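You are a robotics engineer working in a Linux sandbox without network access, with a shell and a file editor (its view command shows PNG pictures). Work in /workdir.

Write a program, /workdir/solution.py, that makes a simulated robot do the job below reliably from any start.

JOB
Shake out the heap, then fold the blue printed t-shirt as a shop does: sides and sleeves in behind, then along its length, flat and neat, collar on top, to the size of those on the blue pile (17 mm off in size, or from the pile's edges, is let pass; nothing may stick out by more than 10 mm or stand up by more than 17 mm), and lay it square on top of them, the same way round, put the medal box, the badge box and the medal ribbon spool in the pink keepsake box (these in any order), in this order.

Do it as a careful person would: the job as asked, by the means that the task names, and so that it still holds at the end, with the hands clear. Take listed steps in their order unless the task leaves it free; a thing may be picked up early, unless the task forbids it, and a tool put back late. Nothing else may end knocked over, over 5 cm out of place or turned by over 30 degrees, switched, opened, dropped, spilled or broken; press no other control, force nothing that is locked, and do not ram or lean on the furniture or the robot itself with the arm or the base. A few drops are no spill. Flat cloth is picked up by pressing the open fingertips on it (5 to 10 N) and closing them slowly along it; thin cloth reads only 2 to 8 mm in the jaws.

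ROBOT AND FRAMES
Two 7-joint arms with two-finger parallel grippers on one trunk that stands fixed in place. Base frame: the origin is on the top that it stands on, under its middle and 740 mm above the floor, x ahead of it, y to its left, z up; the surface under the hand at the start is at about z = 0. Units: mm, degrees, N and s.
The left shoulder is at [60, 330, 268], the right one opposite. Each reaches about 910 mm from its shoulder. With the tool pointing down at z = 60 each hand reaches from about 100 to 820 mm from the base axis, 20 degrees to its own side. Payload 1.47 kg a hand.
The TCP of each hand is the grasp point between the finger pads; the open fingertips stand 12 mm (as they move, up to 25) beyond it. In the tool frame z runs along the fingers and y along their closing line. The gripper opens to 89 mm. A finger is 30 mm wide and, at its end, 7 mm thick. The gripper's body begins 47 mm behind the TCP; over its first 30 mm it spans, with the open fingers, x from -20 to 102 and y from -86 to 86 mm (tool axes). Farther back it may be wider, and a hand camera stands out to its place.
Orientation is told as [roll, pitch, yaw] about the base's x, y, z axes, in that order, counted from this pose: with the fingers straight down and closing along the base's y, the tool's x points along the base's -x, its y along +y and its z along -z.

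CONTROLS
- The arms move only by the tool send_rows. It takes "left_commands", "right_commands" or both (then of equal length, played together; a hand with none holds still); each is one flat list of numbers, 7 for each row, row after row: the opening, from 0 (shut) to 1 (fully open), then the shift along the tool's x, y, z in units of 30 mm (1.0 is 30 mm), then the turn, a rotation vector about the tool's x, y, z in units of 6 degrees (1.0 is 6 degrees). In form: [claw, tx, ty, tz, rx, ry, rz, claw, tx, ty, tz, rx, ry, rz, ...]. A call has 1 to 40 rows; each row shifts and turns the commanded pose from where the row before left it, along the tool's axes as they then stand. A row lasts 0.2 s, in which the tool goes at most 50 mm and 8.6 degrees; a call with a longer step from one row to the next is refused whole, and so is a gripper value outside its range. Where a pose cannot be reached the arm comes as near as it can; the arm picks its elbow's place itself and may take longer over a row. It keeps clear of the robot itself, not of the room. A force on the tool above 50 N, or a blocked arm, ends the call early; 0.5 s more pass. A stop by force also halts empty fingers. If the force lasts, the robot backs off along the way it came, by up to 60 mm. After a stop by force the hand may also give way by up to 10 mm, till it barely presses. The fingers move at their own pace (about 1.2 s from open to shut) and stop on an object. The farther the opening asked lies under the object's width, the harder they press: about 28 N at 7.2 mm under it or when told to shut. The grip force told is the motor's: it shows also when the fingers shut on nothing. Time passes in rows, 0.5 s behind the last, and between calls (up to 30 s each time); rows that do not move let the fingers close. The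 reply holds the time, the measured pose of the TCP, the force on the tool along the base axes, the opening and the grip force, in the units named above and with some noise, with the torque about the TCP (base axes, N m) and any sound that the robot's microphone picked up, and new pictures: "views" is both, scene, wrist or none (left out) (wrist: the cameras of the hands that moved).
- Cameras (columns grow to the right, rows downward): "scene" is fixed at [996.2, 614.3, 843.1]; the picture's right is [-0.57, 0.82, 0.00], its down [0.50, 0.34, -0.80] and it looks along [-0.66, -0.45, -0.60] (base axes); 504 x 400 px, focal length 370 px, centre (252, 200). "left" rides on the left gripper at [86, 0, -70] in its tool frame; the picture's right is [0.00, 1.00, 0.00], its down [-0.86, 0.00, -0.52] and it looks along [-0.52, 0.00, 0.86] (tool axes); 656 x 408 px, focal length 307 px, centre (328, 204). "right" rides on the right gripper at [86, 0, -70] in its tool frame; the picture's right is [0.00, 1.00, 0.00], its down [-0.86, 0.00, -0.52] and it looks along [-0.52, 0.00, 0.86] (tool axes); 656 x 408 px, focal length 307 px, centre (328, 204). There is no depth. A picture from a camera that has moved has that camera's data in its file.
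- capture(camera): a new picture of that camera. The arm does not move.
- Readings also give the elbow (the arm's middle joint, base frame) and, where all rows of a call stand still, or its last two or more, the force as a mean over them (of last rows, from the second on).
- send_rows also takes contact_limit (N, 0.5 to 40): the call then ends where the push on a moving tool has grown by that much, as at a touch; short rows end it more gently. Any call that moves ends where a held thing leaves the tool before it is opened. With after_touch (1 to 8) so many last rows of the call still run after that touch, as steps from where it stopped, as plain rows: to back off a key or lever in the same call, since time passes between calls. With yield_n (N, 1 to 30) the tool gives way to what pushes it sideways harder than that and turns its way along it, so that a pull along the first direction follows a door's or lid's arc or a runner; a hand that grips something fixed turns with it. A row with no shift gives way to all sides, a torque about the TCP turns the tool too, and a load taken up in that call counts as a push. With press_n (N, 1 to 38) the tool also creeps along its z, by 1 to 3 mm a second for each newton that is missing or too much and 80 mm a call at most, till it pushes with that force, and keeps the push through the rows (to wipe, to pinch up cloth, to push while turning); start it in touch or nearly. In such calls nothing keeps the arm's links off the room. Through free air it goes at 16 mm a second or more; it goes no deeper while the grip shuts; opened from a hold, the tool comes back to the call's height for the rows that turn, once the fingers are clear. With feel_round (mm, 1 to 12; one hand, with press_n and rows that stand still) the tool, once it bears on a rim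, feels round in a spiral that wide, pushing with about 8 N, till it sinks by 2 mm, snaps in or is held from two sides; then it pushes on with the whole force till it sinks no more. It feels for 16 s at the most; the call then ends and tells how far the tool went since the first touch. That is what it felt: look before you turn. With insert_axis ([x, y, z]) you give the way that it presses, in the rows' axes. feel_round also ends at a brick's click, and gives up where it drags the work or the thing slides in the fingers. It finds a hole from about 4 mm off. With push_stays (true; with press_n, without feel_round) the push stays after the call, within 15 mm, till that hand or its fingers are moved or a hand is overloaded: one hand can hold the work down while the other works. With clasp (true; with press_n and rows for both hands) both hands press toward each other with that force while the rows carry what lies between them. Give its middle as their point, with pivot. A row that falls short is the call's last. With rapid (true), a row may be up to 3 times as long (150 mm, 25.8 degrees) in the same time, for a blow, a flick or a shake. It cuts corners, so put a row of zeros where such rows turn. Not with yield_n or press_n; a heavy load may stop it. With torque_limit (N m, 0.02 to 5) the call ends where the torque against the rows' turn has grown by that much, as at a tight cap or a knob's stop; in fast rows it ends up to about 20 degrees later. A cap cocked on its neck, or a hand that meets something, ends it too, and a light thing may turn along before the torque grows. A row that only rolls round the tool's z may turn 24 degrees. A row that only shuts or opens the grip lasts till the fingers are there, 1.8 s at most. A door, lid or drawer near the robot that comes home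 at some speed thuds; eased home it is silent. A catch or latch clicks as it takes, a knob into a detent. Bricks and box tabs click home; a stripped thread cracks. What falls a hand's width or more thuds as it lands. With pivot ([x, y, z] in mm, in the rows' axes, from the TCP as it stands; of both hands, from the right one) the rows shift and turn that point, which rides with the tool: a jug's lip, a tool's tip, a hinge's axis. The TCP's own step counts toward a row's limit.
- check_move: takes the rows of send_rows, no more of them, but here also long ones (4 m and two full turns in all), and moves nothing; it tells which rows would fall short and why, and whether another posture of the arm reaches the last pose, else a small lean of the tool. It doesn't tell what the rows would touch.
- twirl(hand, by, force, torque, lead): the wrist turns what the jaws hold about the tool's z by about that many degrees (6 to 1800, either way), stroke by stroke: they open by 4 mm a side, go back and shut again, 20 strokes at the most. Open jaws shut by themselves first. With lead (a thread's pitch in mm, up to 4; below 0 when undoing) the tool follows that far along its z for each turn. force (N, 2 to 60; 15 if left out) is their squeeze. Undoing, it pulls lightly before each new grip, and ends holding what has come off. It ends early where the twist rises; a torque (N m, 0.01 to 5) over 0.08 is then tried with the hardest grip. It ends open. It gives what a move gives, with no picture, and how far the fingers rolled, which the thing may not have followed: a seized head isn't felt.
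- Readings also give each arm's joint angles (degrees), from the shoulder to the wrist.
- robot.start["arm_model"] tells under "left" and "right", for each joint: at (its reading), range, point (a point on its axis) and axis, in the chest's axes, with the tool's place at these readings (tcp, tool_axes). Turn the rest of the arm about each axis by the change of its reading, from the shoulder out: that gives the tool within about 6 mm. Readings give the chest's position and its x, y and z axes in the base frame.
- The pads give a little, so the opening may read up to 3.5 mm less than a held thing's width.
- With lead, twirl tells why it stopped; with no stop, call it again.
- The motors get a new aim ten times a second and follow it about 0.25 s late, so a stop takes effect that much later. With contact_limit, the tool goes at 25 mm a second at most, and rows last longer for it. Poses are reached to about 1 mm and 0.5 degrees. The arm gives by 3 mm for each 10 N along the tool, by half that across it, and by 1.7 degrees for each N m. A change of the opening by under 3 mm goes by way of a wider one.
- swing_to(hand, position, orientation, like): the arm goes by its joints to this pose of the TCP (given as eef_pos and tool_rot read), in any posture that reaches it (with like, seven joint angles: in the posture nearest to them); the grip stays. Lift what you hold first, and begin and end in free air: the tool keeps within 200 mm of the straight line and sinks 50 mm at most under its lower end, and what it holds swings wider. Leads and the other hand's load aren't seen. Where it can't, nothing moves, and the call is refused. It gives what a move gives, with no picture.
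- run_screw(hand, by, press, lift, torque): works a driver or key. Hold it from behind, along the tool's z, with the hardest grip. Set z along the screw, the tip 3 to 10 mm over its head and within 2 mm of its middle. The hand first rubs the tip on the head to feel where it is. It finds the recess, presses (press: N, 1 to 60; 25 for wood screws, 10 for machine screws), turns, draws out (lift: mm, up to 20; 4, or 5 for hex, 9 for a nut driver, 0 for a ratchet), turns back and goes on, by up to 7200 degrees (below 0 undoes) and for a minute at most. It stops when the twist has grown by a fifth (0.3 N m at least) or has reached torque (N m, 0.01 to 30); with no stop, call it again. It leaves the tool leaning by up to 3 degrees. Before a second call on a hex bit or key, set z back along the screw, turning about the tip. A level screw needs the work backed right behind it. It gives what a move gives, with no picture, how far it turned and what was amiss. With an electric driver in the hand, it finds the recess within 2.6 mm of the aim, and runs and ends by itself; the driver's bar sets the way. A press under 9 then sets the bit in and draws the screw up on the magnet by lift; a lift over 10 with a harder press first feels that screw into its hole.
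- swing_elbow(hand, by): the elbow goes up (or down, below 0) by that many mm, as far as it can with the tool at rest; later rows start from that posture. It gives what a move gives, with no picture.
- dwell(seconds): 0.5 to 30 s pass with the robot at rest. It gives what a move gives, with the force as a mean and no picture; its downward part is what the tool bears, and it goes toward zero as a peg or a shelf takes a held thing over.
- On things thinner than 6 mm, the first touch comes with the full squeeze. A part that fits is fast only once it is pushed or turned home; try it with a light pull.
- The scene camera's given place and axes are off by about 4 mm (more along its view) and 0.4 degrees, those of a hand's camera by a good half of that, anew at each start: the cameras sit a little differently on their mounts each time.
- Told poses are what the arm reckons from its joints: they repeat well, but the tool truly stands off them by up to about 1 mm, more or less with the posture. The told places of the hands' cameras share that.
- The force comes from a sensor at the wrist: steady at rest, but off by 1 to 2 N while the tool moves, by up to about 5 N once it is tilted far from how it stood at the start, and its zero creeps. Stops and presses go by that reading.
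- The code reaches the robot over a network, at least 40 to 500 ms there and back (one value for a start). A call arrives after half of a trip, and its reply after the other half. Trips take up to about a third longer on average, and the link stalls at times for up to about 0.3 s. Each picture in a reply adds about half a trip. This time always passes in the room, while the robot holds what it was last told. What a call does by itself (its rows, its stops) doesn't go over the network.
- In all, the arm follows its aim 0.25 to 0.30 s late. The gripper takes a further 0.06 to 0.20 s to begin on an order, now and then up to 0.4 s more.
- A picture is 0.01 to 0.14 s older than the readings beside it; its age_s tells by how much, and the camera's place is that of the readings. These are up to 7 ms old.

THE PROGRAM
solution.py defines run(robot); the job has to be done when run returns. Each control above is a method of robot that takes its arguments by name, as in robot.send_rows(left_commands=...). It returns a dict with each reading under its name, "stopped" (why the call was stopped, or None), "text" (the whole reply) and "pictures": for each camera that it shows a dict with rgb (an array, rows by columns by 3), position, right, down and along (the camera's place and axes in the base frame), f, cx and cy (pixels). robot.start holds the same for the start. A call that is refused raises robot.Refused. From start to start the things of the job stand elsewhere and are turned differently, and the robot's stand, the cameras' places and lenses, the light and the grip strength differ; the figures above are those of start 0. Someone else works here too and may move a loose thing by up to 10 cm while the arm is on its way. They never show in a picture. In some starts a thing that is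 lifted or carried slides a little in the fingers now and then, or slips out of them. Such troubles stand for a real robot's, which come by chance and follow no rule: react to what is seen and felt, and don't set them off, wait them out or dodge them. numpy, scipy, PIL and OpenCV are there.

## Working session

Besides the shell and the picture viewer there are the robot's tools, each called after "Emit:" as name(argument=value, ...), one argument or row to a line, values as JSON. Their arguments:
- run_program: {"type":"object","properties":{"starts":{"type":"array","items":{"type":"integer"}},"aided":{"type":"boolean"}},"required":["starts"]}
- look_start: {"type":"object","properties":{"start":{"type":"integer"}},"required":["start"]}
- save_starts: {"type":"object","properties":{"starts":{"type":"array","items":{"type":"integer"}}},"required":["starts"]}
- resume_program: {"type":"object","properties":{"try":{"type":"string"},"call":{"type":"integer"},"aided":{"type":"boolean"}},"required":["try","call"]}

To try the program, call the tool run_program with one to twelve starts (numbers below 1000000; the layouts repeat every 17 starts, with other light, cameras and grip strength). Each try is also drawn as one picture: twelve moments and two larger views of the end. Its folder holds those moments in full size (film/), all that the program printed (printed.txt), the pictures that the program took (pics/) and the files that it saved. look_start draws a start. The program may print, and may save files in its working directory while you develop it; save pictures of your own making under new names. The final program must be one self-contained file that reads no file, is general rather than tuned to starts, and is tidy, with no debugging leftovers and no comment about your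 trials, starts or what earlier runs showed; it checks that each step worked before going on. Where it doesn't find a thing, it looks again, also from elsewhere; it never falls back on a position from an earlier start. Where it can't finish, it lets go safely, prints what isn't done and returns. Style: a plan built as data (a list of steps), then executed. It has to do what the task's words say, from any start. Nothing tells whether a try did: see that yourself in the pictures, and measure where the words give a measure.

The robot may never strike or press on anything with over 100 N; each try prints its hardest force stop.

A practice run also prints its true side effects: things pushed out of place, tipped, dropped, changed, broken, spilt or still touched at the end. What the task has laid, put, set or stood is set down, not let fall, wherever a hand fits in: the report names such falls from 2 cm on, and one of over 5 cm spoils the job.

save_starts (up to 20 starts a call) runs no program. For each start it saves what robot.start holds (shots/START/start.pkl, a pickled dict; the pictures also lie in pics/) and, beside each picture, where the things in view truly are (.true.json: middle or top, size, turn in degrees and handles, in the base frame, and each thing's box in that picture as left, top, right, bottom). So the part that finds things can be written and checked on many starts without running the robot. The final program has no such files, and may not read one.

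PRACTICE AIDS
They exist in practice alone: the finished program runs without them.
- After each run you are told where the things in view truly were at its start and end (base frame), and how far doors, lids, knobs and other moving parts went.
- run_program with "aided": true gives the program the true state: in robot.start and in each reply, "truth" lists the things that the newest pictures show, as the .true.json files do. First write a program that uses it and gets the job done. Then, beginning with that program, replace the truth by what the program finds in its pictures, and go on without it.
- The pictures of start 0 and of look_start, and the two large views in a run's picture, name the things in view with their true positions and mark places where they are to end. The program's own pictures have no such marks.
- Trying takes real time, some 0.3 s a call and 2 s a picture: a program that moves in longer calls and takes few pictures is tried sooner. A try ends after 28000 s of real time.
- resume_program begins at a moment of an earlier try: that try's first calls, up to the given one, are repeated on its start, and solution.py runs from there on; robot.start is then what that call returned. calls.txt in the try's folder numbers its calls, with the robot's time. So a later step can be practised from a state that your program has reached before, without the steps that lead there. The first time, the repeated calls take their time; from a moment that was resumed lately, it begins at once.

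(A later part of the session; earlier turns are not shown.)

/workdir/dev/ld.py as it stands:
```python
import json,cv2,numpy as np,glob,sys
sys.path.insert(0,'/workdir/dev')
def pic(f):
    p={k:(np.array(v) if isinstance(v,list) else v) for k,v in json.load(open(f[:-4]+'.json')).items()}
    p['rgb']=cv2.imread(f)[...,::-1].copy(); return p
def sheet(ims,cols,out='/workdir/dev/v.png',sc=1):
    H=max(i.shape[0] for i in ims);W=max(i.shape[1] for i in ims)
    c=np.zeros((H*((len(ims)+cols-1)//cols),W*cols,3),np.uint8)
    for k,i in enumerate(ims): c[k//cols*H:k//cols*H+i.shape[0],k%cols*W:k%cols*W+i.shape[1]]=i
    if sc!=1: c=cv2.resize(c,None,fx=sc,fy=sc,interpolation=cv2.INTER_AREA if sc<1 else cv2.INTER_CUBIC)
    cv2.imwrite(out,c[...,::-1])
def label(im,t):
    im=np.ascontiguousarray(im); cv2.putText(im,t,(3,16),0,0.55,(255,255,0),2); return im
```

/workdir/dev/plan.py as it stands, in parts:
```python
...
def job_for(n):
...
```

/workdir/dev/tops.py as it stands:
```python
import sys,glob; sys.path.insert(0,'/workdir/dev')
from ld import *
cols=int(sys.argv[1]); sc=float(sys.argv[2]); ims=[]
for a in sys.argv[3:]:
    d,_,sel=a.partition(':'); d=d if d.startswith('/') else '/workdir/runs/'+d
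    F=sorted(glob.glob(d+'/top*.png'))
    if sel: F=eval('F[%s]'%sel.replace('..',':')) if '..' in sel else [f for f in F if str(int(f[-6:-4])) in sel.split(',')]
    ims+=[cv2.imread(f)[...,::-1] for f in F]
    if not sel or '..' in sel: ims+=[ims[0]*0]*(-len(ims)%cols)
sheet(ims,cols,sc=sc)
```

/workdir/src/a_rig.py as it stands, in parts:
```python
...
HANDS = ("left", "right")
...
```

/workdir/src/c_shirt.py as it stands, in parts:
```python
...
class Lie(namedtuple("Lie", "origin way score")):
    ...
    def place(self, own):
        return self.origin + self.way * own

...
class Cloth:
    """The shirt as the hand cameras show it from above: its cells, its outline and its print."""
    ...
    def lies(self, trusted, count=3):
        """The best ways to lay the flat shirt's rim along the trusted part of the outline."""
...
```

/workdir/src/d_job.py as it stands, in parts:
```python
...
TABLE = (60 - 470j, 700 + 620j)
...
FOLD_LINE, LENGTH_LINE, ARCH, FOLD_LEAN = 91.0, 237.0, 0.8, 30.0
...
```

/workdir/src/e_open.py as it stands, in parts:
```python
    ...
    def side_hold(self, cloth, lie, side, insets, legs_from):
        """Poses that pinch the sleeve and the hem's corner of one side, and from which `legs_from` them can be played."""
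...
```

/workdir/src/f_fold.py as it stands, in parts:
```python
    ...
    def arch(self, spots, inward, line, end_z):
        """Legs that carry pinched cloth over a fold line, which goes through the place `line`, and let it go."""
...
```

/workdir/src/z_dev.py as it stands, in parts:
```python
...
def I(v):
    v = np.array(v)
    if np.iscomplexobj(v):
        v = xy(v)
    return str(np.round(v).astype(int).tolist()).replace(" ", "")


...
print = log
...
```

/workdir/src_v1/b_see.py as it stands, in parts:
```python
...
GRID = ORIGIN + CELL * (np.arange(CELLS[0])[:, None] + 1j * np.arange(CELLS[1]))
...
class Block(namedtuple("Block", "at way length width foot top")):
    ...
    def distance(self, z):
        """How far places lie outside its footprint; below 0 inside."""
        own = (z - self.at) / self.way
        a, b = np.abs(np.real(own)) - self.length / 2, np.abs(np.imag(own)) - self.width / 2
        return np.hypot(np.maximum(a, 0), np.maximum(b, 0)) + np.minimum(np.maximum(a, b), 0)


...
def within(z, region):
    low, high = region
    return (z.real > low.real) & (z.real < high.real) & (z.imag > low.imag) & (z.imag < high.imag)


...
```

View /workdir/dev/v.png

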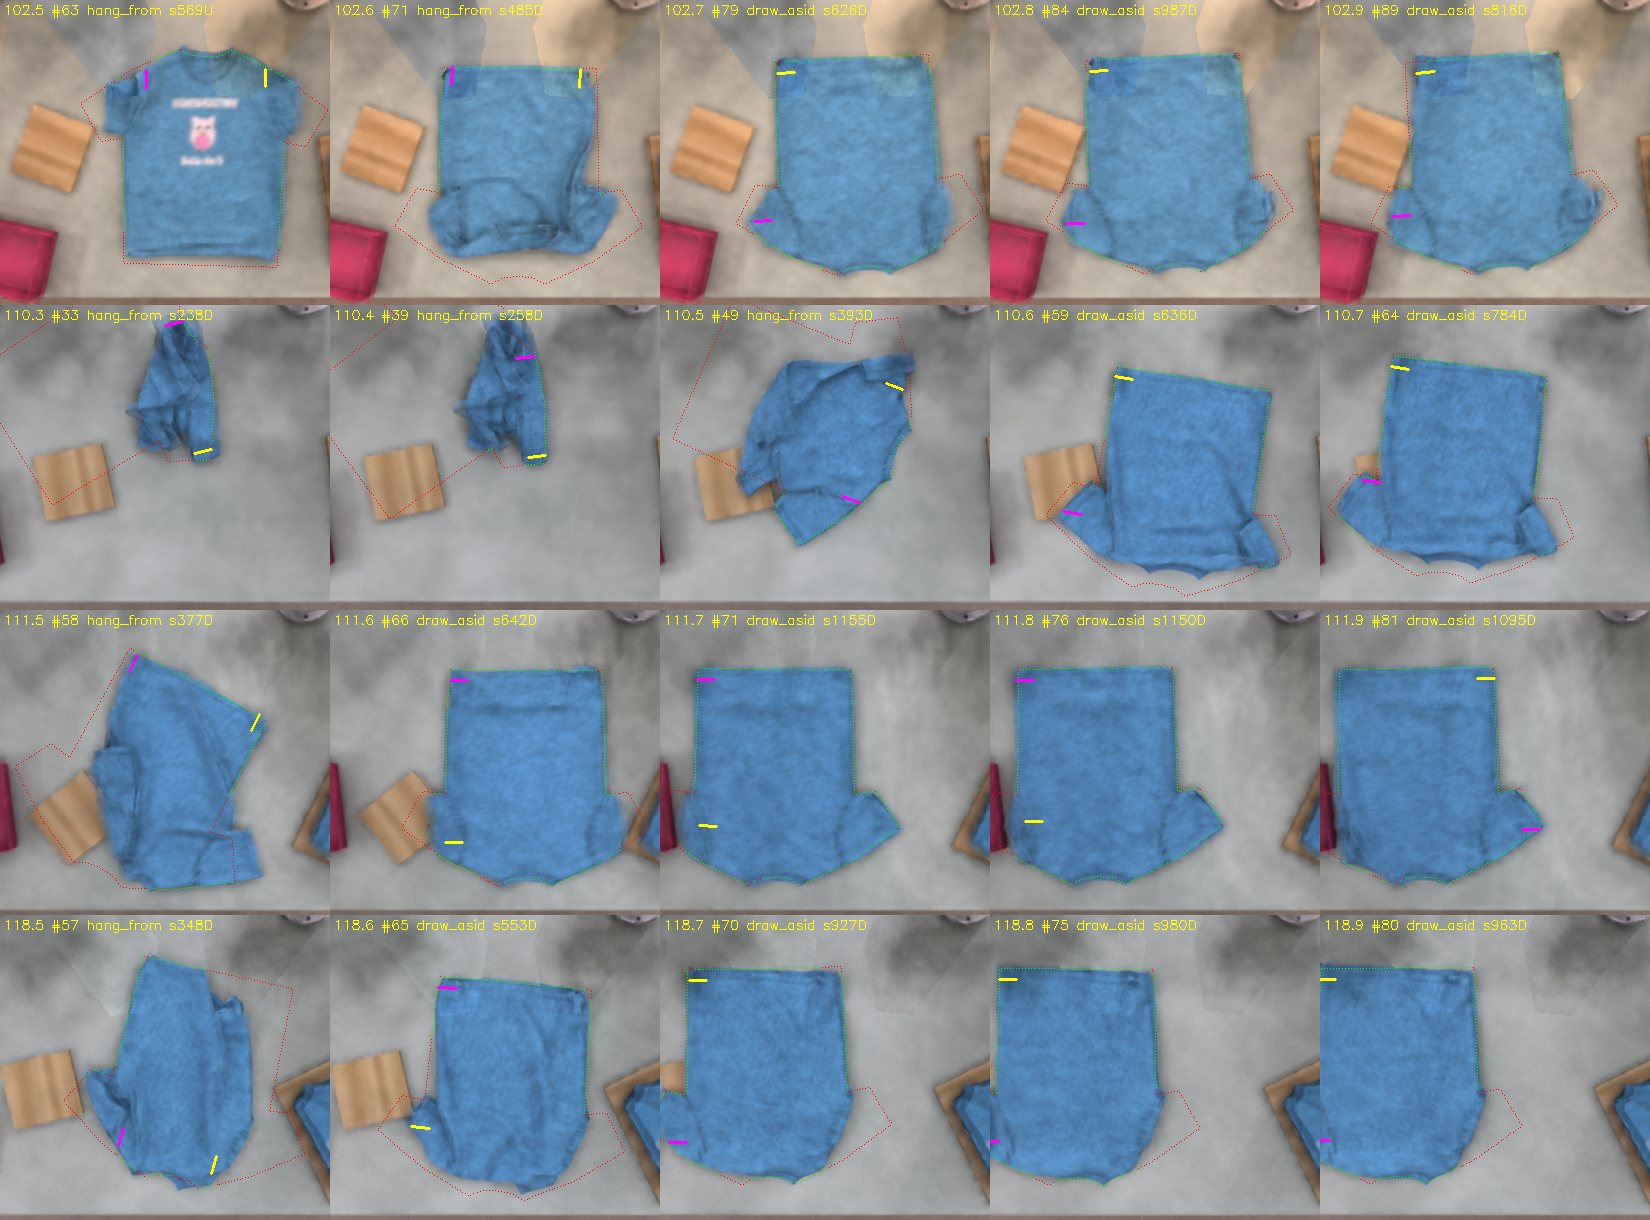

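```bash
cd /workdir && python3 dev/tops.py 4 1.25 024_start116:10,11,12,13 024_start118:11,12,13,14 024_start107:9,10,11,12 ; grep -E "^(PINCH fold_side|BLOCK|could)" runs/024_start11[68]/log.txt | cut -c1-220
```

```text
runs/024_start116/log.txt:PINCH fold_side r [214,194] z2 spin 3 lean 0 own [138,408] l [512,289] z2 spin 3 lean 0 own [216,105]
runs/024_start116/log.txt:PINCH fold_side l [230,-94] z4 spin 4 lean 6 own [-148,408] r [504,-104] z2 spin 4 lean 0 own [-177,135]
runs/024_start116/log.txt:BLOCK [417,72] -177 428 178 beyond 4 widths [185,177,179,174]
runs/024_start116/log.txt:BLOCK [513,78] -178 234 179 beyond 4 widths [183,184,177,178]
runs/024_start116/log.txt:BLOCK [532,480] -8 214 176 beyond 6 widths [182,179,175,185]
runs/024_start116/log.txt:BLOCK [529,479] -8 226 180 beyond 5 widths [184,182,181,183]
runs/024_start118/log.txt:PINCH fold_side r [216,-2] z2 spin 3 lean 0 own [147,408] l [448,19] z2 spin 3 lean 0 own [157,175]
runs/024_start118/log.txt:PINCH fold_side l [232,-297] z2 spin 2 lean 0 own [-150,408] r [554,-280] z2 spin 2 lean 0 own [-144,85]
runs/024_start118/log.txt:BLOCK [419,-149] -180 424 189 beyond 17 widths [194,206,194,184]
runs/024_start118/log.txt:could not fold the shirt along its length: the arms would meet
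```

View /workdir/dev/v.png

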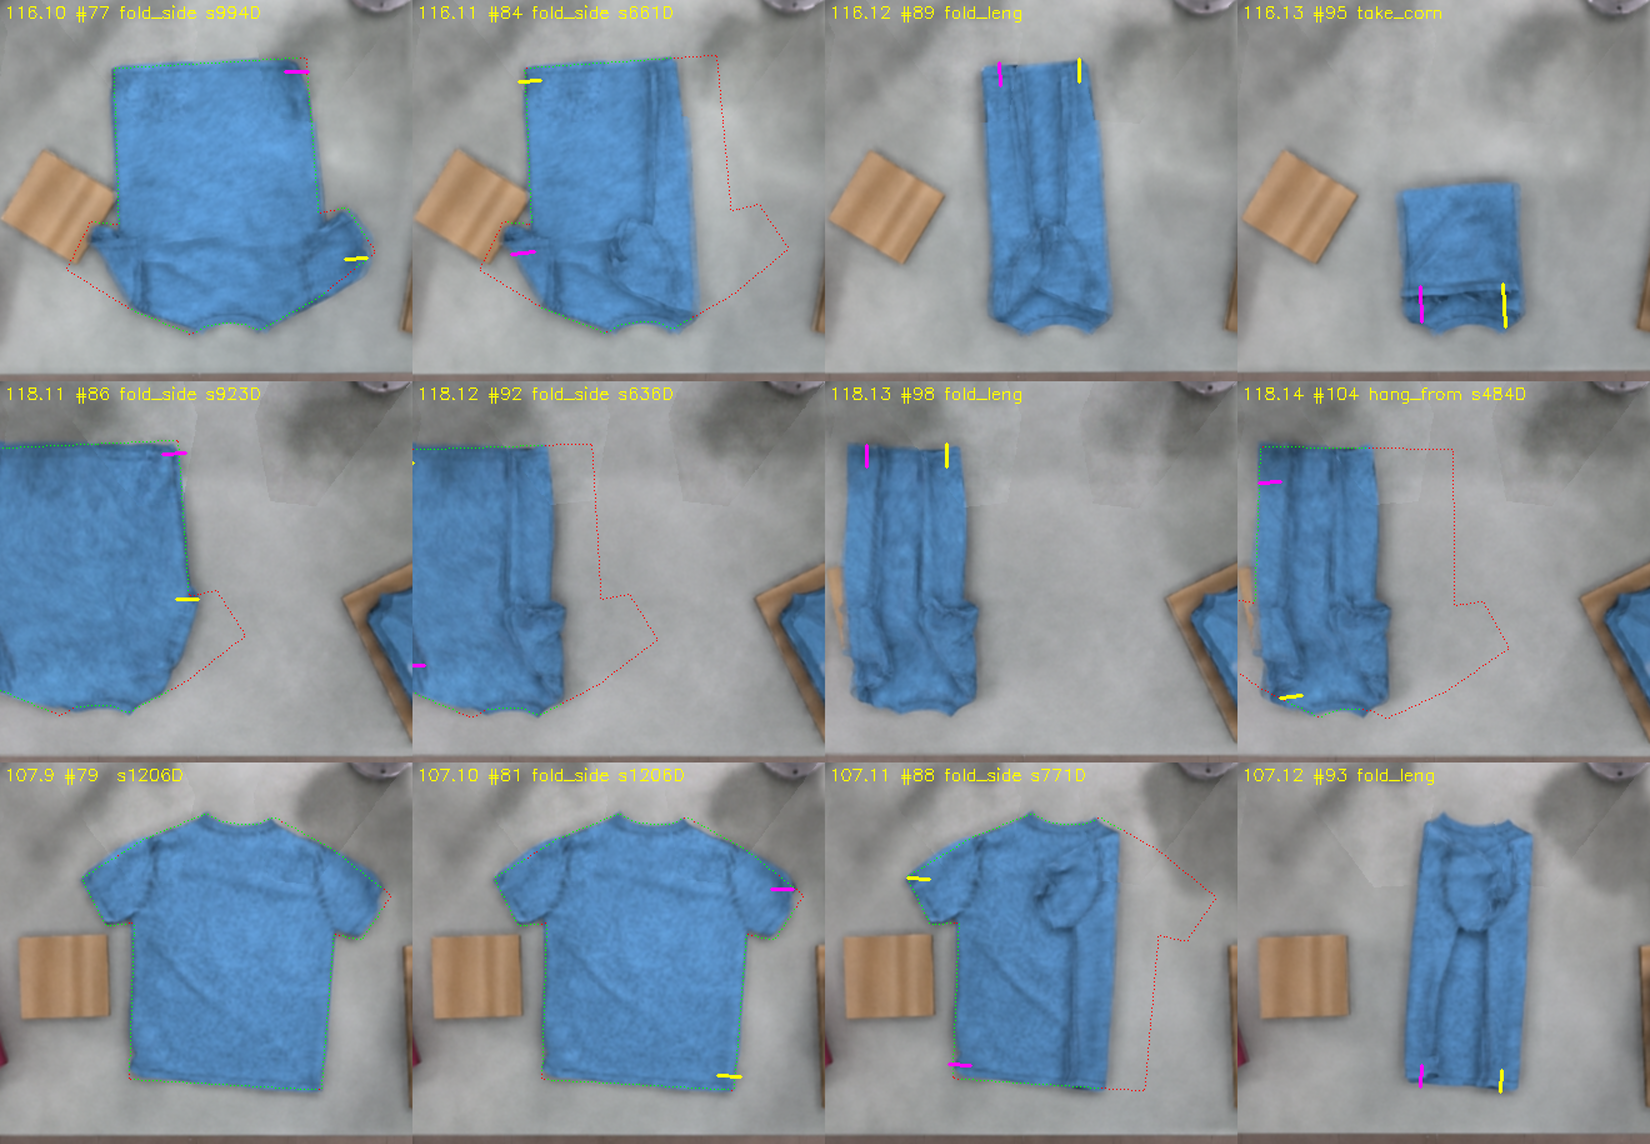

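```bash
cd /workdir && awk '/STEP fold one side in call 85/{p=1} p{print; n++} n>14{exit}' runs/024_start111/log.txt | cut -c1-260; grep -B8 -A3 "fingers shut on nothing" runs/024_start113/log.txt | cut -c1-260; for s in 103 105 107 108 112 113 115 116; do echo $s $(grep TRUTH runs/024_start$s/log.txt | grep -o "top [0-9.]*"); done
```

```text
STEP fold one side in call 85 t 230.2
  #86 look:740 t232 w2147 |l [398,230,475] F[1,0,0] g88.9 j[68,-43,-23,114,-33,89,44] |r [398,-71,474] F[0,1,0] g88.9 j[3,-25,31,104,0,78,33] 
LOOK 11 call 86 area 146180 own [[230,-108,3],[208,194,10],[535,289,10],[534,-162,15]] neck [637,60,3] top 30.0 open 0.97
LIE [(1214, 92)] [646,60] down beyond 0 neck [[56,-1],[-49,-2]] hem 433 ext [[189,175],[238,231],[159,160],[156,157],[153,155]]
  #87 check side_hold:1134 left hand would fall short: row 13, 14, 15, 16, 17 (row 13: joint 1 at its end (1 is at the shoulder); short b
  #88 check side_hold:1134 left hand would fall short: row 13, 14, 15, 16, 17 (row 13: joint 1 at its end (1 is at the shoulder); short b
could not fold one side in: the shirt's side cannot be pinched
  #89 release_keepsake:822 t235 w2156 |r [398,-71,474] F[0,1,0] g88.9 j[3,-25,31,104,0,78,33] 
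  #90 put_down:931 t237 w2158 |l [419,410,426] F[0,0,0] g88.9 j[70,-41,-49,101,-31,106,19] |r [419,-250,427] F[0,0,0] g88.9 j[-1,-19,10,103,3,96,9] 
  #91 withdraw:1400 t238 w2159 |l [418,410,427] F[0,0,0] g88.9 j[70,-41,-49,101,-31,106,19] |r [418,-251,426] F[0,0,0] g88.9 j[-1,-19,10,103,3,96,9] 
STEP shake the shirt out and lay it flat call 91 t 237.5
  #92 find_board:750 t239 w2162 |r [472,-125,404] F[0,1,0] g88.4 j[2,-21,24,115,-2,63,27] 
  #93 look:740 t241 w2166 |l [399,229,474] F[1,0,0] g88.9 j[68,-43,-23,115,-33,88,44] |r [399,-71,474] F[0,1,0] g88.4 j[5,-25,30,104,-1,78,34] 
LOOK 12 call 93 area 146232 own [[230,-108,3],[208,194,10],[535,289,10],[534,-162,15]] neck [637,60,3] top 30.0 open 0.97
LIE [(1207, 92), (547, 84), (284, 104)] [646,60] down beyond 0 neck [[53,-1],[-50,-1]] hem 434 ext [[188,175],[237,231],[159,160],[157,157],[152,155]]
  #77 look:740 t237 w1923 |l [400,229,473] F[0,0,0] g88.8 j[62,-41,-21,115,-30,86,41] |r [400,-69,474] F[0,0,0] g88.4 j[-98,23,154,102,-30,85,57] 
  #78 unwind:299 t242 w1928 |l [400,229,473] F[0,0,0] g88.8 j[62,-42,-21,115,-30,86,41] |r [400,-70,473] F[0,0,-1] g88.4 j[31,-21,12,104,-12,79,43] 
LOOK 9 call 78 area 106728 own [[649,84,30],[638,-82,2],[324,-187,14],[318,27,25]] neck [230,49,2] top 30.0 open 0.72
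LIE [(705, -90)] [214,55] down beyond 0 neck [[56,-1],[-45,9]] hem 432 ext [[177,79],[244,82],[158,84],[157,85],[150,82]]
  #79 check side_hold:1134 every row is in reach
PINCH fold_side l [325,-175] z15 spin -1 lean 18 own [228,115] r [620,-88] z2 spin -1 lean 0 own [137,408]
  #80 pinch:907 t246 w1943 |l [317,-175,38] F[0,0,0] g34.8 j[75,30,-9,112,-23,32,86] |r [620,-88,28] F[1,0,2] g34.5 j[22,41,2,92,-2,46,25] 
  #81 pinch:909 t249 w1988 |l [318,-157,50] F[0,0,0] g0.4 j[75,26,-9,116,-24,32,85] |r [619,-71,40] F[0,0,0] g3.6 j[23,41,2,90,-2,48,27] 
could not fold the other side in: the fingers shut on nothing
  #82 put_down:931 t253 w2028 |l [419,410,424] F[0,0,0] g88.8 j[48,-28,-42,102,-18,99,6] 
  #83 put_down:943 t255 w2043 |r [620,-71,130] F[0,1,0] g34.8 j[23,33,2,87,-1,59,26] 
  #84 put_down:931 t258 w2046 |l [420,410,425] F[0,0,0] g88.8 j[48,-28,-42,102,-18,99,6] |r [420,-250,425] F[0,0,0] g88.4 j[15,-18,-2,103,0,95,13] 
103 top 96.0 top 84.0
105 top 102.0 top 90.0
107 top 102.0 top 77.0
108 top 99.0 top 88.0
112 top 97.0 top 87.0
113 top 95.0 top 83.0
115 top 99.0 top 84.0
116 top 107.0 top 83.0
```

```bash
cd /workdir && sed -n 1,322p src/a_rig.py
```

```text
"""Shake out a t-shirt, fold it and lay it on the pile, then put three keepsakes in their box.

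Places on the table are complex numbers, x + iy in mm of the base frame. Directions are complex numbers of length 1.
"""
from collections import namedtuple
from contextlib import suppress
from itertools import permutations

import cv2
import numpy as np
from scipy import ndimage as ndi
from scipy.optimize import least_squares
from scipy.spatial import cKDTree
from scipy.spatial.transform import Rotation


class Trouble(Exception):
    """A move or a step did not come out as meant."""


class OutOfReach(Trouble):
    """An arm could not follow its rows."""


def turn(degrees):
    return np.exp(1j * np.radians(degrees))


def heading(z):
    return np.angle(z, deg=True)


def unit(z):
    return z / (np.abs(z) + 1e-9)


def wrap(angle, period=360.0):
    return (angle + period / 2) % period - period / 2


def xy(z):
    return np.stack([np.real(z), np.imag(z)], -1)


def xyz(z, height):
    return np.stack(np.broadcast_arrays(np.real(z), np.imag(z), height), -1).astype(float)


# ---------------------------------------------------------------- arms

HANDS = ("left", "right")
SIDE = {"left": 1, "right": -1}
OTHER = {"left": "right", "right": "left"}
SHOULDER = {"left": 60 + 330j, "right": 60 - 330j}
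SHOULDER_Z = 268.0
FINGER = 25.0                   # from the TCP to the tips of nearly shut fingers
STROKE = 89.0
WRIST_BACK, WRIST_IN, UPPER_ARM, FOREARM = 247.0, 76.0, 297.0, 351.0
NEAREST, FARTHEST = 262.0, 615.0
WRIST_TURN = 160.0
DOWN = np.diag([-1.0, 1.0, -1.0])

Pace = namedtuple("Pace", "mm degrees")
SLOW, STEADY, BRISK, SHAKE = Pace(20, 8), Pace(45, 8), Pace(80, 17), Pace(148, 24)


class Pose(namedtuple("Pose", "at z spin lean gap")):
    """Fingertips at (at, z), the camera on side `spin`, the fingers leaning by `lean` degrees, `gap` mm apart."""

    def axes(self):
        tilt = Rotation.from_rotvec(np.radians([np.imag(self.lean), -np.real(self.lean), 0]))
        return (tilt * Rotation.from_euler("z", 180 + self.spin, degrees=True)).as_matrix() @ DOWN

    def tcp(self):
        return xyz(self.at, self.z) - FINGER * self.axes()[:, 2]

    def but(self, **changes):
        return self._replace(**changes)

    def toward(self, goal, share):
        return Pose(*(a + (b - a) * share for a, b in zip(self, goal)))


def pressing(pose):
    """The pose lowered by as much as the fingertips draw back at its opening."""
    return pose.but(z=pose.z - np.interp(pose.gap, (35, 44, 62, 89), (0, 1.3, 4.3, 12.6)))


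def wrist_place(at, z, lean):
    back, tilt = WRIST_BACK + FINGER, np.radians(np.abs(lean))
    return at - back * np.sin(tilt) * unit(lean), z + back * np.cos(tilt)


def overreach(hand, at, z, lean):
    """By how many mm the wrist would be too far from its shoulder or too near to it."""
    wrist, height = wrist_place(at, z, lean)
    arm, tilt = wrist - SHOULDER[hand], np.radians(np.abs(lean))
    along = np.real(arm * np.conj(unit(lean))) * np.sin(tilt) - (height - SHOULDER_Z) * np.cos(tilt)
    across = np.sqrt(np.maximum(np.abs(arm) ** 2 + (height - SHOULDER_Z) ** 2 - along ** 2, 0))
    return np.maximum(0, np.maximum(np.hypot(along, across - WRIST_IN) - FARTHEST, NEAREST - np.abs(arm)))


def twist(hand, at, spin):
    return abs(spin - heading(at - SHOULDER[hand]))


def reach(hand, at, z, spin=0.0, gap=0.0, lean=0j):
    """The pose at this place that leans no more, beyond `lean`, than the arm's length asks for."""
    extra = np.concatenate([-np.arange(45.0), np.arange(80.0) * unit(at - SHOULDER[hand])])
    return Pose(at, z, spin, lean + extra[np.argmin(10 * overreach(hand, at, z, lean + extra) + np.abs(extra))], gap)


def moved(hand, pose, by=0j, up=0.0):
    return reach(hand, pose.at + by, pose.z + up, pose.spin, pose.gap, pose.lean)


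def slanted(hand, at, z, way, roll, pitch):
    """The pose whose shut pads stay square to `way`, as near to this roll to the left and this pitch as the arm allows."""
    rolls, pitches = np.meshgrid(roll + np.arange(-30.0, 61.0, 2.0), pitch + np.arange(-40.0, 61.0, 2.0))
    a, b = np.radians(rolls), np.radians(pitches)
    leans = way * unit(np.cos(a) * np.sin(b) + 1j * np.sin(a)) * np.degrees(np.arccos(np.cos(a) * np.cos(b)))
    k = np.argmin(3 * np.maximum(overreach(hand, at, z, leans), 8) + np.abs(rolls - roll) + 0.4 * np.abs(pitches - pitch))
    spin = heading(way) + 90 * SIDE[hand] + 2 * np.degrees(np.arctan(np.tan(a.flat[k] / 2) * np.tan(b.flat[k] / 2)))
    return Pose(at, z, spin, leans.flat[k], 0.0)


def stances(hand, at, z, closing, gap, slack=0, pitch=0.0):
    """(cost, pose) for the ways to stand with both fingertips level, closing within `slack` degrees of `closing`."""
    pitches = np.arange(-40.0, 41.0, 2.0)
    found = []
    for off in range(-slack, slack + 1, 15):
        for spin in wrap(heading(closing) + 90 + off, 180) + np.array([-180, 0, 180]):
            costs = 10 * overreach(hand, at, z, pitches * turn(spin)) + np.abs(pitches - pitch)
            k = np.argmin(costs)
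            if costs[k] < 60 and twist(hand, at, spin) < WRIST_TURN:
                found.append((costs[k] + 0.7 * abs(off) + 0.02 * abs(spin), Pose(at, z, spin, pitches[k] * turn(spin), gap)))
    return sorted(found, key=lambda way: way[0])


def hull(hand, pose):
    """Centres and radii of balls that cover an arm."""
    R, tcp, shoulder = pose.axes(), pose.tcp(), xyz(SHOULDER[hand], SHOULDER_Z)
    head = tcp - WRIST_BACK * R[:, 2]
    inward = np.cross(np.cross(R[:, 2], shoulder - head), R[:, 2])
    wrist = head + WRIST_IN * inward / np.linalg.norm(inward)
    span = np.linalg.norm(wrist - shoulder)
    way = (wrist - shoulder) / span
    up = np.cross(np.cross(way, (0, 0, 1)), way)
    along = (UPPER_ARM ** 2 - FOREARM ** 2 + span ** 2) / (2 * span)
    elbow = shoulder + along * way + np.sqrt(max(0, UPPER_ARM ** 2 - along ** 2)) * up / np.linalg.norm(up)
    housing, half = shoulder + (45, -55 * SIDE[hand], 82), 40 + 0.18 * pose.gap
    rods = [(tcp + R @ (0, -pose.gap / 2, 10), tcp + R @ (0, pose.gap / 2, 10), 18, 2),
            (tcp + R @ (0, -half, -55), tcp + R @ (0, half, -55), 32, 4),
            (tcp + R @ (30, 0, -70), tcp + R @ (78, 0, -70), 32, 3),
            (tcp + R @ (0, 0, -100), tcp + R @ (0, 0, -160), 46, 3),
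            (tcp + R @ (0, 0, -190), head, 54, 3), (head, wrist, 48, 3), (wrist, elbow, 32, 12),
            (elbow, shoulder, 24, 6), (housing, housing, 52, 1)]
    return (np.vstack([np.linspace(a, b, count) for a, b, _, count in rods]),
            np.concatenate([[radius] * count for _, _, radius, count in rods]))


def clearance(poses):
    (a, ra), (b, rb) = (hull(hand, poses[hand]) for hand in HANDS)
    return (np.linalg.norm(a[:, None] - b, axis=2) - ra[:, None] - rb).min()


class Arms:
    """Moves the hands through legs. A leg maps a hand to its pose at the leg's end; "rows" gives its least rows."""

    def __init__(self, robot):
        self.robot = robot
        self.reply = robot.start
        self.now = {}
        for hand in HANDS:
            self.now[hand] = self.measured(hand, -170.0 * SIDE[hand], min(STROKE, self.width(hand)))

    def width(self, hand):
        return self.reply[hand + "_gripper_width"]

    def force(self, hand):
        return np.array(self.reply[hand + "_wrist_force"])

    def measured(self, hand, spin_near, gap):
        R = Rotation.from_euler("xyz", self.reply[hand + "_tool_rot"], degrees=True).as_matrix() @ DOWN
        tip = np.array(self.reply[hand + "_eef_pos"]) + FINGER * R[:, 2]
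        lean = np.degrees(np.arccos(min(1.0, -R[2, 2]))) * unit(complex(R[0, 2], R[1, 2]))
        spun = Pose(0j, 0.0, 0.0, lean, 0.0).axes().T @ R
        spin = spin_near + wrap(-heading(complex(spun[0, 0], spun[1, 0])) - spin_near)
        return Pose(complex(*tip[:2]), tip[2], spin, lean, gap)

    def tracks(self, legs, pace):
        tracks = {hand: [self.now[hand]] for hand in HANDS if any(hand in leg for leg in legs)}
        for leg in legs:
            spans = {hand: (track[-1], leg.get(hand, track[-1])) for hand, track in tracks.items()}
            step, rows = leg.get("pace", pace), leg.get("rows", 1)
            for a, b in spans.values():
                rows = max(rows, np.linalg.norm(a.tcp() - b.tcp()) / step.mm,
                           1.03 * np.hypot(a.spin - b.spin, abs(a.lean - b.lean)) / step.degrees)
            rows = int(np.ceil(rows - 1e-6))
            for hand, (a, b) in spans.items():
                tracks[hand] += [a.toward(b, k / rows) for k in range(1, rows + 1)]
        return tracks

    @staticmethod
    def commands(tracks):
        out = {}
        for hand, track in tracks.items():
            rows = []
            for a, b in zip(track, track[1:]):
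                R = a.axes()
                rows += [np.clip(b.gap / STROKE, 0, 1), *(R.T @ (b.tcp() - a.tcp()) / 30),
                         *(Rotation.from_matrix(R.T @ b.axes()).as_rotvec(degrees=True) / 6)]
            out[hand + "_commands"] = [float(v) for v in rows]
        return out

    def apart(self, legs, margin=0.0):
        """Whether the arms keep clear of each other along these legs."""
        tracks = self.tracks([{**leg, "pace": Pace(35, 15)} for leg in legs], None)
        least = min(margin, clearance(self.now) - 2)
        return all(clearance({**self.now, **dict(zip(tracks, poses))}) > least for poses in zip(*tracks.values()))

    def can(self, legs):
        """Whether these legs can be played to their end."""
        if not self.apart(legs, 10.0):
            return False
        tracks = self.tracks([{**leg, "pace": Pace(140, 40), "rows": 1} for leg in legs], None)
        try:
            return "every row is in reach" in self.robot.check_move(**self.commands({h: t[:41] for h, t in tracks.items()}))["text"]
        except self.robot.Refused:
            return False

    def route(self, goal):
        """Legs through free air to the goal: low hands first go up, and the arms keep apart."""
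        def raised(z):
            return {hand: moved(hand, self.now[hand], up=max(0.0, z - self.now[hand].z)) for hand in goal}

        def via(place, hands=HANDS):
            return [{hand: reach(hand, place(self.now[hand].at, pose.at, SIDE[hand]), max(pose.z, 150.0), pose.spin, pose.gap)
                     for hand, pose in goal.items() if hand in hands}]

        def wider(poses):
            return [{hand: moved(hand, poses[hand], 70j * SIDE[hand]) for hand in goal}]

        def out(z):
            return [{hand: moved(hand, pose, 1j * (60 + 200 * SIDE[hand] - pose.at.imag)) for hand, pose in raised(z).items()}]

        low = any(self.now[hand].z < 130 for hand in goal)
        start = [raised(150.0)] * low
        beside = via(lambda a, b, side: complex(b.real, 60 + 230 * side))
        detours = [start, start + wider(raised(150.0)), start + wider(goal), start + wider(raised(150.0)) + wider(goal),
                   start + via(lambda a, b, side: complex(a.real, b.imag)), start + via(lambda a, b, side: complex(b.real, a.imag)),
                   [raised(85.0)] * low + out(85.0), [raised(85.0)] * low + out(85.0) + beside, wider(raised(60.0))]
        detours += [start + [{hand: goal[hand]}] for hand in goal]
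        for margin in (10.0, 0.0):
            for detour in detours:
                if self.apart(detour + [goal], margin):
                    return detour + [goal]
        return start + [goal]

    def move(self, *legs, pace=STEADY, views=None, **options):
        """Plays the legs. Returns whether a contact_limit ended them; any other early end is a Trouble."""
        if not self.apart(legs):
            raise Trouble("the arms would meet")
        tracks = self.tracks(legs, pace)
        count = len(next(iter(tracks.values()))) - 1
        if any(leg.get("pace", pace).mm > 50 for leg in legs):
            options["rapid"] = True
        for first in range(0, count, 40):
            part = {hand: track[first:first + 41] for hand, track in tracks.items()}
            if views and first + 40 >= count:
                options["views"] = views
            try:
                self.reply = self.robot.send_rows(**self.commands(part), **options)
            except self.robot.Refused as refusal:
                raise Trouble(f"a move was refused: {refusal}")
            stopped, short = self.reply["stopped"], "out of reach" in self.reply["text"]
            for hand, track in part.items():
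                self.now[hand] = track[-1]
                here = self.reply[hand + "_eef_pos"]
                if stopped or short or np.linalg.norm(track[-1].tcp() - here) > 25:
                    last = min(track[:0:-1], key=lambda pose: np.linalg.norm(pose.tcp() - here))
                    self.now[hand] = self.measured(hand, last.spin, last.gap)
            if stopped:
                if "contact_limit" in options and "change" in stopped:
                    return True
                raise Trouble(stopped)
            if short:
                raise OutOfReach("a pose was out of reach")
        return False

    def unwind(self, hand, beyond):
        """Gives a raised, empty arm its plain posture again if its joints have wound up by more than this."""
        pose, joints = self.now[hand], self.reply[hand + "_joint angles"]
        if pose.z > 130 and pose.gap > 0 and max(abs(joints[2]), abs(joints[4])) > beyond:
            bearing = heading(pose.at - SHOULDER[hand])
            plain = [-SIDE[hand] * bearing, -20, 0, 115, 0, 85, SIDE[hand] * (pose.spin - bearing)]
            orientation = Rotation.from_matrix(pose.axes() @ DOWN).as_euler("xyz", degrees=True)
            with suppress(self.robot.Refused):
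                self.reply = self.robot.swing_to(hand=hand, position=pose.tcp().tolist(), orientation=orientation.tolist(),
                                                 like=[float(angle) for angle in plain])

    def travel(self, legs_from_here, views=None):
        """Plays legs that begin in free air. If a joint runs out, the arms are unwound and try once more."""
        try:
            self.move(*legs_from_here(), pace=BRISK, views=views)
        except OutOfReach:
            for hand in HANDS:
                self.unwind(hand, 30)
            self.move(*legs_from_here(), pace=BRISK, views=views)

    def go_to(self, goal, *further, views=None):
        self.travel(lambda: self.route(goal) + list(further), views)

    def take_bearings(self, hand):
        self.now[hand] = self.measured(hand, self.now[hand].spin, self.now[hand].gap)

    def shifted(self, hands, by=0j, up=0.0, **changes):
        return {hand: self.now[hand].but(at=self.now[hand].at + by, z=self.now[hand].z + up, **changes) for hand in hands}

    def pictures(self):
        return {name: {key: np.asarray(value) for key, value in picture.items()} for name, picture in self.reply["pictures"].items()}
```

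```bash
cd /workdir && cat dev/g.py dev/ld.py | head -70; sed -n 1,200p dev/mock.py | head -120; grep -n "^8[78] " runs/024_start111/calls.txt | cut -c1-600; grep -E "STEREO|PILE|survey" runs/024_start111/log.txt | head -3 | cut -c1-200
```

```text
import sys,os,runpy; sys.path.insert(0,'/workdir/dev')
from ld import *
os.makedirs('/tmp/runs/x_start4',exist_ok=True); os.chdir('/tmp/runs/x_start4')
G=runpy.run_path('/workdir/solution.py'); G=G['Job'].__init__.__globals__
globals().update({k:v for k,v in G.items() if not k.startswith('__') and k!='print'})
import json,cv2,numpy as np,glob,sys
sys.path.insert(0,'/workdir/dev')
def pic(f):
    p={k:(np.array(v) if isinstance(v,list) else v) for k,v in json.load(open(f[:-4]+'.json')).items()}
    p['rgb']=cv2.imread(f)[...,::-1].copy(); return p
def sheet(ims,cols,out='/workdir/dev/v.png',sc=1):
    H=max(i.shape[0] for i in ims);W=max(i.shape[1] for i in ims)
    c=np.zeros((H*((len(ims)+cols-1)//cols),W*cols,3),np.uint8)
    for k,i in enumerate(ims): c[k//cols*H:k//cols*H+i.shape[0],k%cols*W:k%cols*W+i.shape[1]]=i
    if sc!=1: c=cv2.resize(c,None,fx=sc,fy=sc,interpolation=cv2.INTER_AREA if sc<1 else cv2.INTER_CUBIC)
    cv2.imwrite(out,c[...,::-1])
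def label(im,t):
    im=np.ascontiguousarray(im); cv2.putText(im,t,(3,16),0,0.55,(255,255,0),2); return im
"""dry run: kinematic stand-in that replays stored pictures, to catch coding errors and over-long rows"""
import sys,os,pickle,runpy,numpy as np,json
sys.path.insert(0,'/workdir/dev')
from ld import pic
from base import orient,angles,Rot
class R:
    class Refused(Exception): pass
    def __init__(s,n,pics):
        s.start=pickle.load(open(f'/workdir/shots/{n}/start.pkl','rb'))
        s.start['truth']=json.load(open(f'/workdir/shots/{n}/pics/000_scene.true.json'))['things']
        s.r=dict(s.start); s.pics=pics; s.k=0
    def check_move(s,**k):
        for c in k.values(): assert len(c)<=280,len(c)
        return dict(text='every row is in reach')
    def send_rows(s,left_commands=None,right_commands=None,views=None,rapid=False,**k):
        r=dict(s.r); hs=[]
        assert not (rapid and 'contact_limit' in k)
        if left_commands and right_commands: assert len(left_commands)==len(right_commands)
        for h,c in (('left',left_commands),('right',right_commands)):
            if not c: continue
            c=np.array(c).reshape(-1,7); assert len(c)<=40; hs.append(h)
            p=np.array(r[h+'_eef_pos']);Q=orient(*r[h+'_tool_rot'])
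            for w in c:
                assert 0<=w[0]<=1 and np.linalg.norm(w[1:4])*30<=(150 if rapid else 50) and np.linalg.norm(w[4:])*6<=(25.8 if rapid else 8.6),w
                p=p+Q@w[1:4]*30;Q=Q@Rot.from_rotvec(np.radians(w[4:]*6)).as_matrix()
            r[h+'_eef_pos']=list(p);r[h+'_tool_rot']=list(angles(Q));r[h+'_gripper_width']=max(W,88.8*w[0]);n=len(c)
        r['time_s']=round(r['time_s']+.6+.2*n,1); r['pictures']={}
        if views=='wrist':
            P=s.pics[min(s.k,len(s.pics)-1)]; s.k+=1; r['pictures']={h:P[h] for h in hs}
        s.r=r; return r
    def swing_to(s,**k): return {**s.r,'pictures':{}}
    def dwell(s,seconds): return s.r
if __name__=='__main__':
    n=int(sys.argv[1]); W=float(sys.argv[2]); os.makedirs(f'/tmp/runs/mock_start{n}',exist_ok=True)
    pics=[{h:pic(f'/workdir/{a}_{h}.png') for h in ('left','right')} for a in sys.argv[3:]]
    os.chdir(f'/tmp/runs/mock_start{n}')
    r=R(n,pics); runpy.run_path('/workdir/solution.py')['run'](r); print('ok, robot time',r.r['time_s'])
87:87 232.4 s check_move
88:88 232.5 s check_move
  #1 survey:703 t3 w6 |l [460,400,453] F[1,0,0] g88.9 j[27,-34,-26,115,-16,72,4] |r [460,-229,454] F[0,1,0] g88.9 j[16,-28,2,115,-6,70,18] 
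```

```bash
cd /workdir && cat dev/t4.py | head -60; cat dev/kin.py | head -60; ls runs/024_start111/pics | head -8; python3 - <<'E'
import pickle
s=pickle.load(open('/workdir/shots/4/start.pkl','rb'))
for j in s['arm_model']['left']['joints'] if 'joints' in s['arm_model']['left'] else s['arm_model']['left']: print(j if isinstance(j,str) else (j['at'],j['range']))
E
```

```text
from plan import *
for n in range(17):
    job=job_for(n); out=f'{n}'
    if n in(12,15): continue
    for name,x,w in (('near',193,-1j),('far',655,1j)):
      for hand in HANDS:
        out+=f' |{name}-{hand[0]} '
        for lane in (20,50,80,110):
            lie=Lie(complex(x,lane),w,900)
            side=SIDE[hand]*np.sign(lie.way.imag); inward,line=-side*lie.way,lie.place(side*FOLD_LINE)
            try:
                s=job.side_hold(Flat(lie),lie,side,(18.,8.),lambda spots: job.arch(spots,inward,line,14.)); o=sorted([lie.own(p.at) for p in s.values()],key=lambda z:z.imag)
                out+=f"{abs(o[0].real):.0f}{'*' if abs(o[1].real)<140 or o[1].imag<390 else ' '}"
            except Trouble as t: out+='--- '
    print(out)
import pickle,numpy as np
from scipy.spatial.transform import Rotation as Rot
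import sys; sys.path.insert(0,'/workdir/dev')
from base import orient
S=pickle.load(open('/workdir/shots/0/start.pkl','rb'))
def fk(h,q):
    m=S['arm_model'][h]; R=np.eye(3); t=np.zeros(3); P=[];A=[]
    for k in range(7):
        p=np.array(m['point'][k]);a=np.array(m['axis'][k]);a/=np.linalg.norm(a)
        P.append(R@p+t);A.append(R@a)
        Q=Rot.from_rotvec(a*np.radians(q[k]-m['at'][k])).as_matrix()
        t=t+R@(p-Q@p);R=R@Q
    o=np.array([0,0,268.])
    return R@np.array(m['tcp'])+t+o,R@np.array(m['tool_axes']).T,np.array(P)+o,np.array(A)
def ik(h,q,p,R,it=30):
    q=np.array(q,float);rg=np.array(S['arm_model'][h]['range'])
    for _ in range(it):
        t,Q,P,A=fk(h,q)
        e=np.r_[p-t,200*Rot.from_matrix(R@Q.T).as_rotvec()]
        J=np.vstack([np.cross(A,t-P).T,200*A.T])
        Ji=J.T@np.linalg.inv(J@J.T+100*np.eye(6))
        nul=np.zeros(7);nul[2]=-0.1*np.radians(q[2])
        dq=Ji@e+(np.eye(7)-Ji@J)@nul
        dq*=min(1,0.2/np.abs(dq).max())
        q=np.clip(q+np.degrees(dq),rg[:,0],rg[:,1])
    return q,np.linalg.norm(e[:3]),np.degrees(np.linalg.norm(e[3:])/200)
def follow(h,wps,q=None):
    q=S['arm_model'][h]['at'] if q is None else q
    for p,a in wps:
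        t,Q,_,_=fk(h,q);R=orient(*a);rv=Rot.from_matrix(Q.T@R).as_rotvec();w=0
        for s in np.linspace(0,1,13)[1:]:
            q,e,r=ik(h,q,t+(np.array(p)-t)*s,Q@Rot.from_rotvec(rv*s).as_matrix(),10);w=max(w,e)
        print(h,p,a,'q',q.round(0),'err %.0f %.1f worst %.0f'%(e,r,w),'elbow',fk(h,q)[2][3].round(),'wrist',fk(h,q)[2][4].round())
    return q
if __name__=='__main__':
    print(fk('left',[34.1,25.6,-14.4,21.7,8.4,133.0,-153.4])[0])
    follow('right',[((400,-150,350),(0,20,-90)),((400,-100,330),(0,80,-120)),((400,50,330),(0,80,-120)),((400,50,150),(0,70,-120)),((400,0,700),(0,70,-120)),((400,0,800),(0,80,-120)),((450,-50,550),(0,60,-90)),((150,-50,20),(0,45,-90)),((650,-50,20),(0,45,-90))])
    follow('left',[((400,150,350),(0,20,90)),((400,100,330),(0,80,120)),((400,50,700),(0,70,120)),((450,250,550),(0,60,90)),((450,250,20),(0,45,90)),((200,250,20),(0,0,90)),((650,250,20),(0,45,90))])
000_left.json
000_left.png
000_right.json
000_right.png
000_scene.json
000_scene.png
001_left.json
001_left.png
at
range
point
axis
slides
tcp
tool_axes
```

```bash
cd /workdir/dev && cat plan.py | head -50; cat > t13.py <<'E'
from plan import *
import pickle
print(pickle.load(open('/workdir/shots/4/start.pkl','rb'))['arm_model']['left']['range'])
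job=job_for(9); print(job.pile,job.board,job.box)
ps=[pic(f'/workdir/runs/024_start111/pics/086_{h}.png') for h in HANDS]
c=Cloth(ps,within(GRID,TABLE)&(job.pile.distance(GRID)>30)); lie=c.lies(lambda a:a.real>0)[0]; print(lie)
side=1; inward,line=-side*lie.way,lie.place(side*FOLD_LINE)
def can(legs):
    print('CAN',[(h,I(p.at),round(p.spin),I(p.lean)) for h,p in legs[-12].items()], len(legs)); return False
job.arms.can=can
try: job.side_hold(c,lie,side,(18.,8.),lambda spots: job.arch(spots,inward,line,14.))
except Trouble as t: print(t)
E
python3 t13.py
```

```text
"""planning check on ideal flat shirts"""
from g import *
from mock import R
import json
def job_for(n):
    job=Job(R(n,[])); T={}
    for c in ('scene','left','right'):
        for t in json.load(open(f'/workdir/shots/{n}/pics/000_{c}.true.json'))['things']: T[t['name']+(str(int(t['centre'][2]>28)) if t['name'].startswith('folded') else '')]=t
    def B(k,l,w,top,d=90):
        t=T.get(k)
        return Block(complex(*t['centre'][:2]),turn([v for kk,v in t.items() if 'turn' in kk or 'yaw' in kk][0]+d),l,w,0,top) if t else Block(535-365j,1+0j,l,w,0,top)
    job.pile=B('folded blue t-shirt1',229,189,50,-90); job.box=B('pink keepsake box',170,130,45); job.board=B('keepsake board',140,130,8)
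    for h in HANDS: job.arms.now[h]=job.overhead(complex(410,LANE+150*SIDE[h]),450.)
    return job
class Flat(Cloth):
    def __init__(s,lie): s.line=lie.place(RIM)
if __name__=='__main__':
  for n in map(int,sys.argv[1:]):
    job=job_for(n); out=f'{n} pile {I(job.pile.at)}'
    for name,lie in (('near',Lie(193+90j,-1j,900)),('far',Lie(655+60j,1j,900))):
        for hand in HANDS:
            side=SIDE[hand]*np.sign(lie.way.imag); inward,line=-side*lie.way,lie.place(side*FOLD_LINE)
            f=lambda spots: job.arch(spots,inward,line,14.)
            try:
                s=job.side_hold(Flat(lie),lie,side,(18.,8.),f); near=min(s,key=lambda h:s[h].at.real)
                out+=f" | {name}-{hand[0]} {near[0]}{abs(s[near].lean):.0f} {I([lie.own(p.at) for p in s.values()])} c{min(clearance(l) for l in [s]+f(s)):.0f}"
            except Trouble as t: out+=f' | {name}-{hand[0]} FAIL'
    print(out)
[[-175.0, 175.0], [-116.0, 118.0], [-175.0, 175.0], [-3.0, 181.0], [-175.0, 175.0], [-95.0, 178.0], [-175.0, 175.0]]
Block(at=(504+452j), way=np.complex128(0.898794046299167-0.4383711467890774j), length=229, width=189, foot=0, top=50) Block(at=(513-125j), way=np.complex128(-0.6156614753256583+0.788010753606722j), length=140, width=130, foot=0, top=8) Block(at=(496-318j), way=np.complex128(-0.9925461516413221-0.12186934340514731j), length=170, width=130, foot=0, top=45)Traceback (most recent call last):
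  File "/workdir/dev/t13.py", line 5, in <module>
    ps=[pic(f'/workdir/runs/024_start111/pics/086_{h}.png') for h in HANDS]
        ~~~^^^^^^^^^^^^^^^^^^^^^^^^^^^^^^^^^^^^^^^^^^^^^^^^
  File "/workdir/dev/ld.py", line 4, in pic
    p={k:(np.array(v) if isinstance(v,list) else v) for k,v in json.load(open(f[:-4]+'.json')).items()}
                                                                         ~~~~^^^^^^^^^^^^^^^^
FileNotFoundError: [Errno 2] No such file or directory: '/workdir/runs/024_start111/pics/086_left.json'
```

```bash
cd /workdir/dev && ls ../runs/024_start111/pics | grep left.png | tr '\n' ' '; n=$(ls ../runs/024_start111/pics | grep left.png | tail -2 | head -1 | cut -c1-3); sed -i "s/086_/${n}_/" t13.py; python3 t13.py
```

```text
000_left.png 001_left.png 033_left.png 040_left.png 054_left.png 068_left.png 079_left.png 090_left.png 096_left.png 102_left.png 108_left.png 114_left.png 116_left.png 123_left.png 124_left.png 132_left.png 133_left.png [[-175.0, 175.0], [-116.0, 118.0], [-175.0, 175.0], [-3.0, 181.0], [-175.0, 175.0], [-95.0, 178.0], [-175.0, 175.0]]
Block(at=(504+452j), way=np.complex128(0.898794046299167-0.4383711467890774j), length=229, width=189, foot=0, top=50) Block(at=(513-125j), way=np.complex128(-0.6156614753256583+0.788010753606722j), length=140, width=130, foot=0, top=8) Block(at=(496-318j), way=np.complex128(-0.9925461516413221-0.12186934340514731j), length=170, width=130, foot=0, top=45)
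Lie(origin=np.complex128(644.3448438465193+59.95759792910845j), way=np.complex128(-0.0393993292280821+0.9992235439924587j), score=np.float64(1212.0400548318758))
CAN [('right', '[231,189]', 2, '[0,0]'), ('left', '[531,278]', 2, '[0,0]')] 14
CAN [('right', '[231,189]', 2, '[6,0]'), ('left', '[531,278]', 2, '[0,0]')] 14
CAN [('right', '[231,189]', 2, '[12,0]'), ('left', '[531,278]', 2, '[0,0]')] 14
CAN [('right', '[231,189]', 2, '[18,1]'), ('left', '[531,278]', 2, '[0,0]')] 14
CAN [('left', '[231,189]', 2, '[-12,0]'), ('right', '[531,278]', 2, '[32,1]')] 14
CAN [('left', '[231,189]', 2, '[-12,0]'), ('right', '[531,278]', 2, '[32,1]')] 14
CAN [('left', '[231,189]', 2, '[-12,0]'), ('right', '[531,278]', 2, '[32,1]')] 14
CAN [('left', '[231,189]', 2, '[-12,0]'), ('right', '[531,278]', 2, '[32,1]')] 14
the shirt's side cannot be pinched
```

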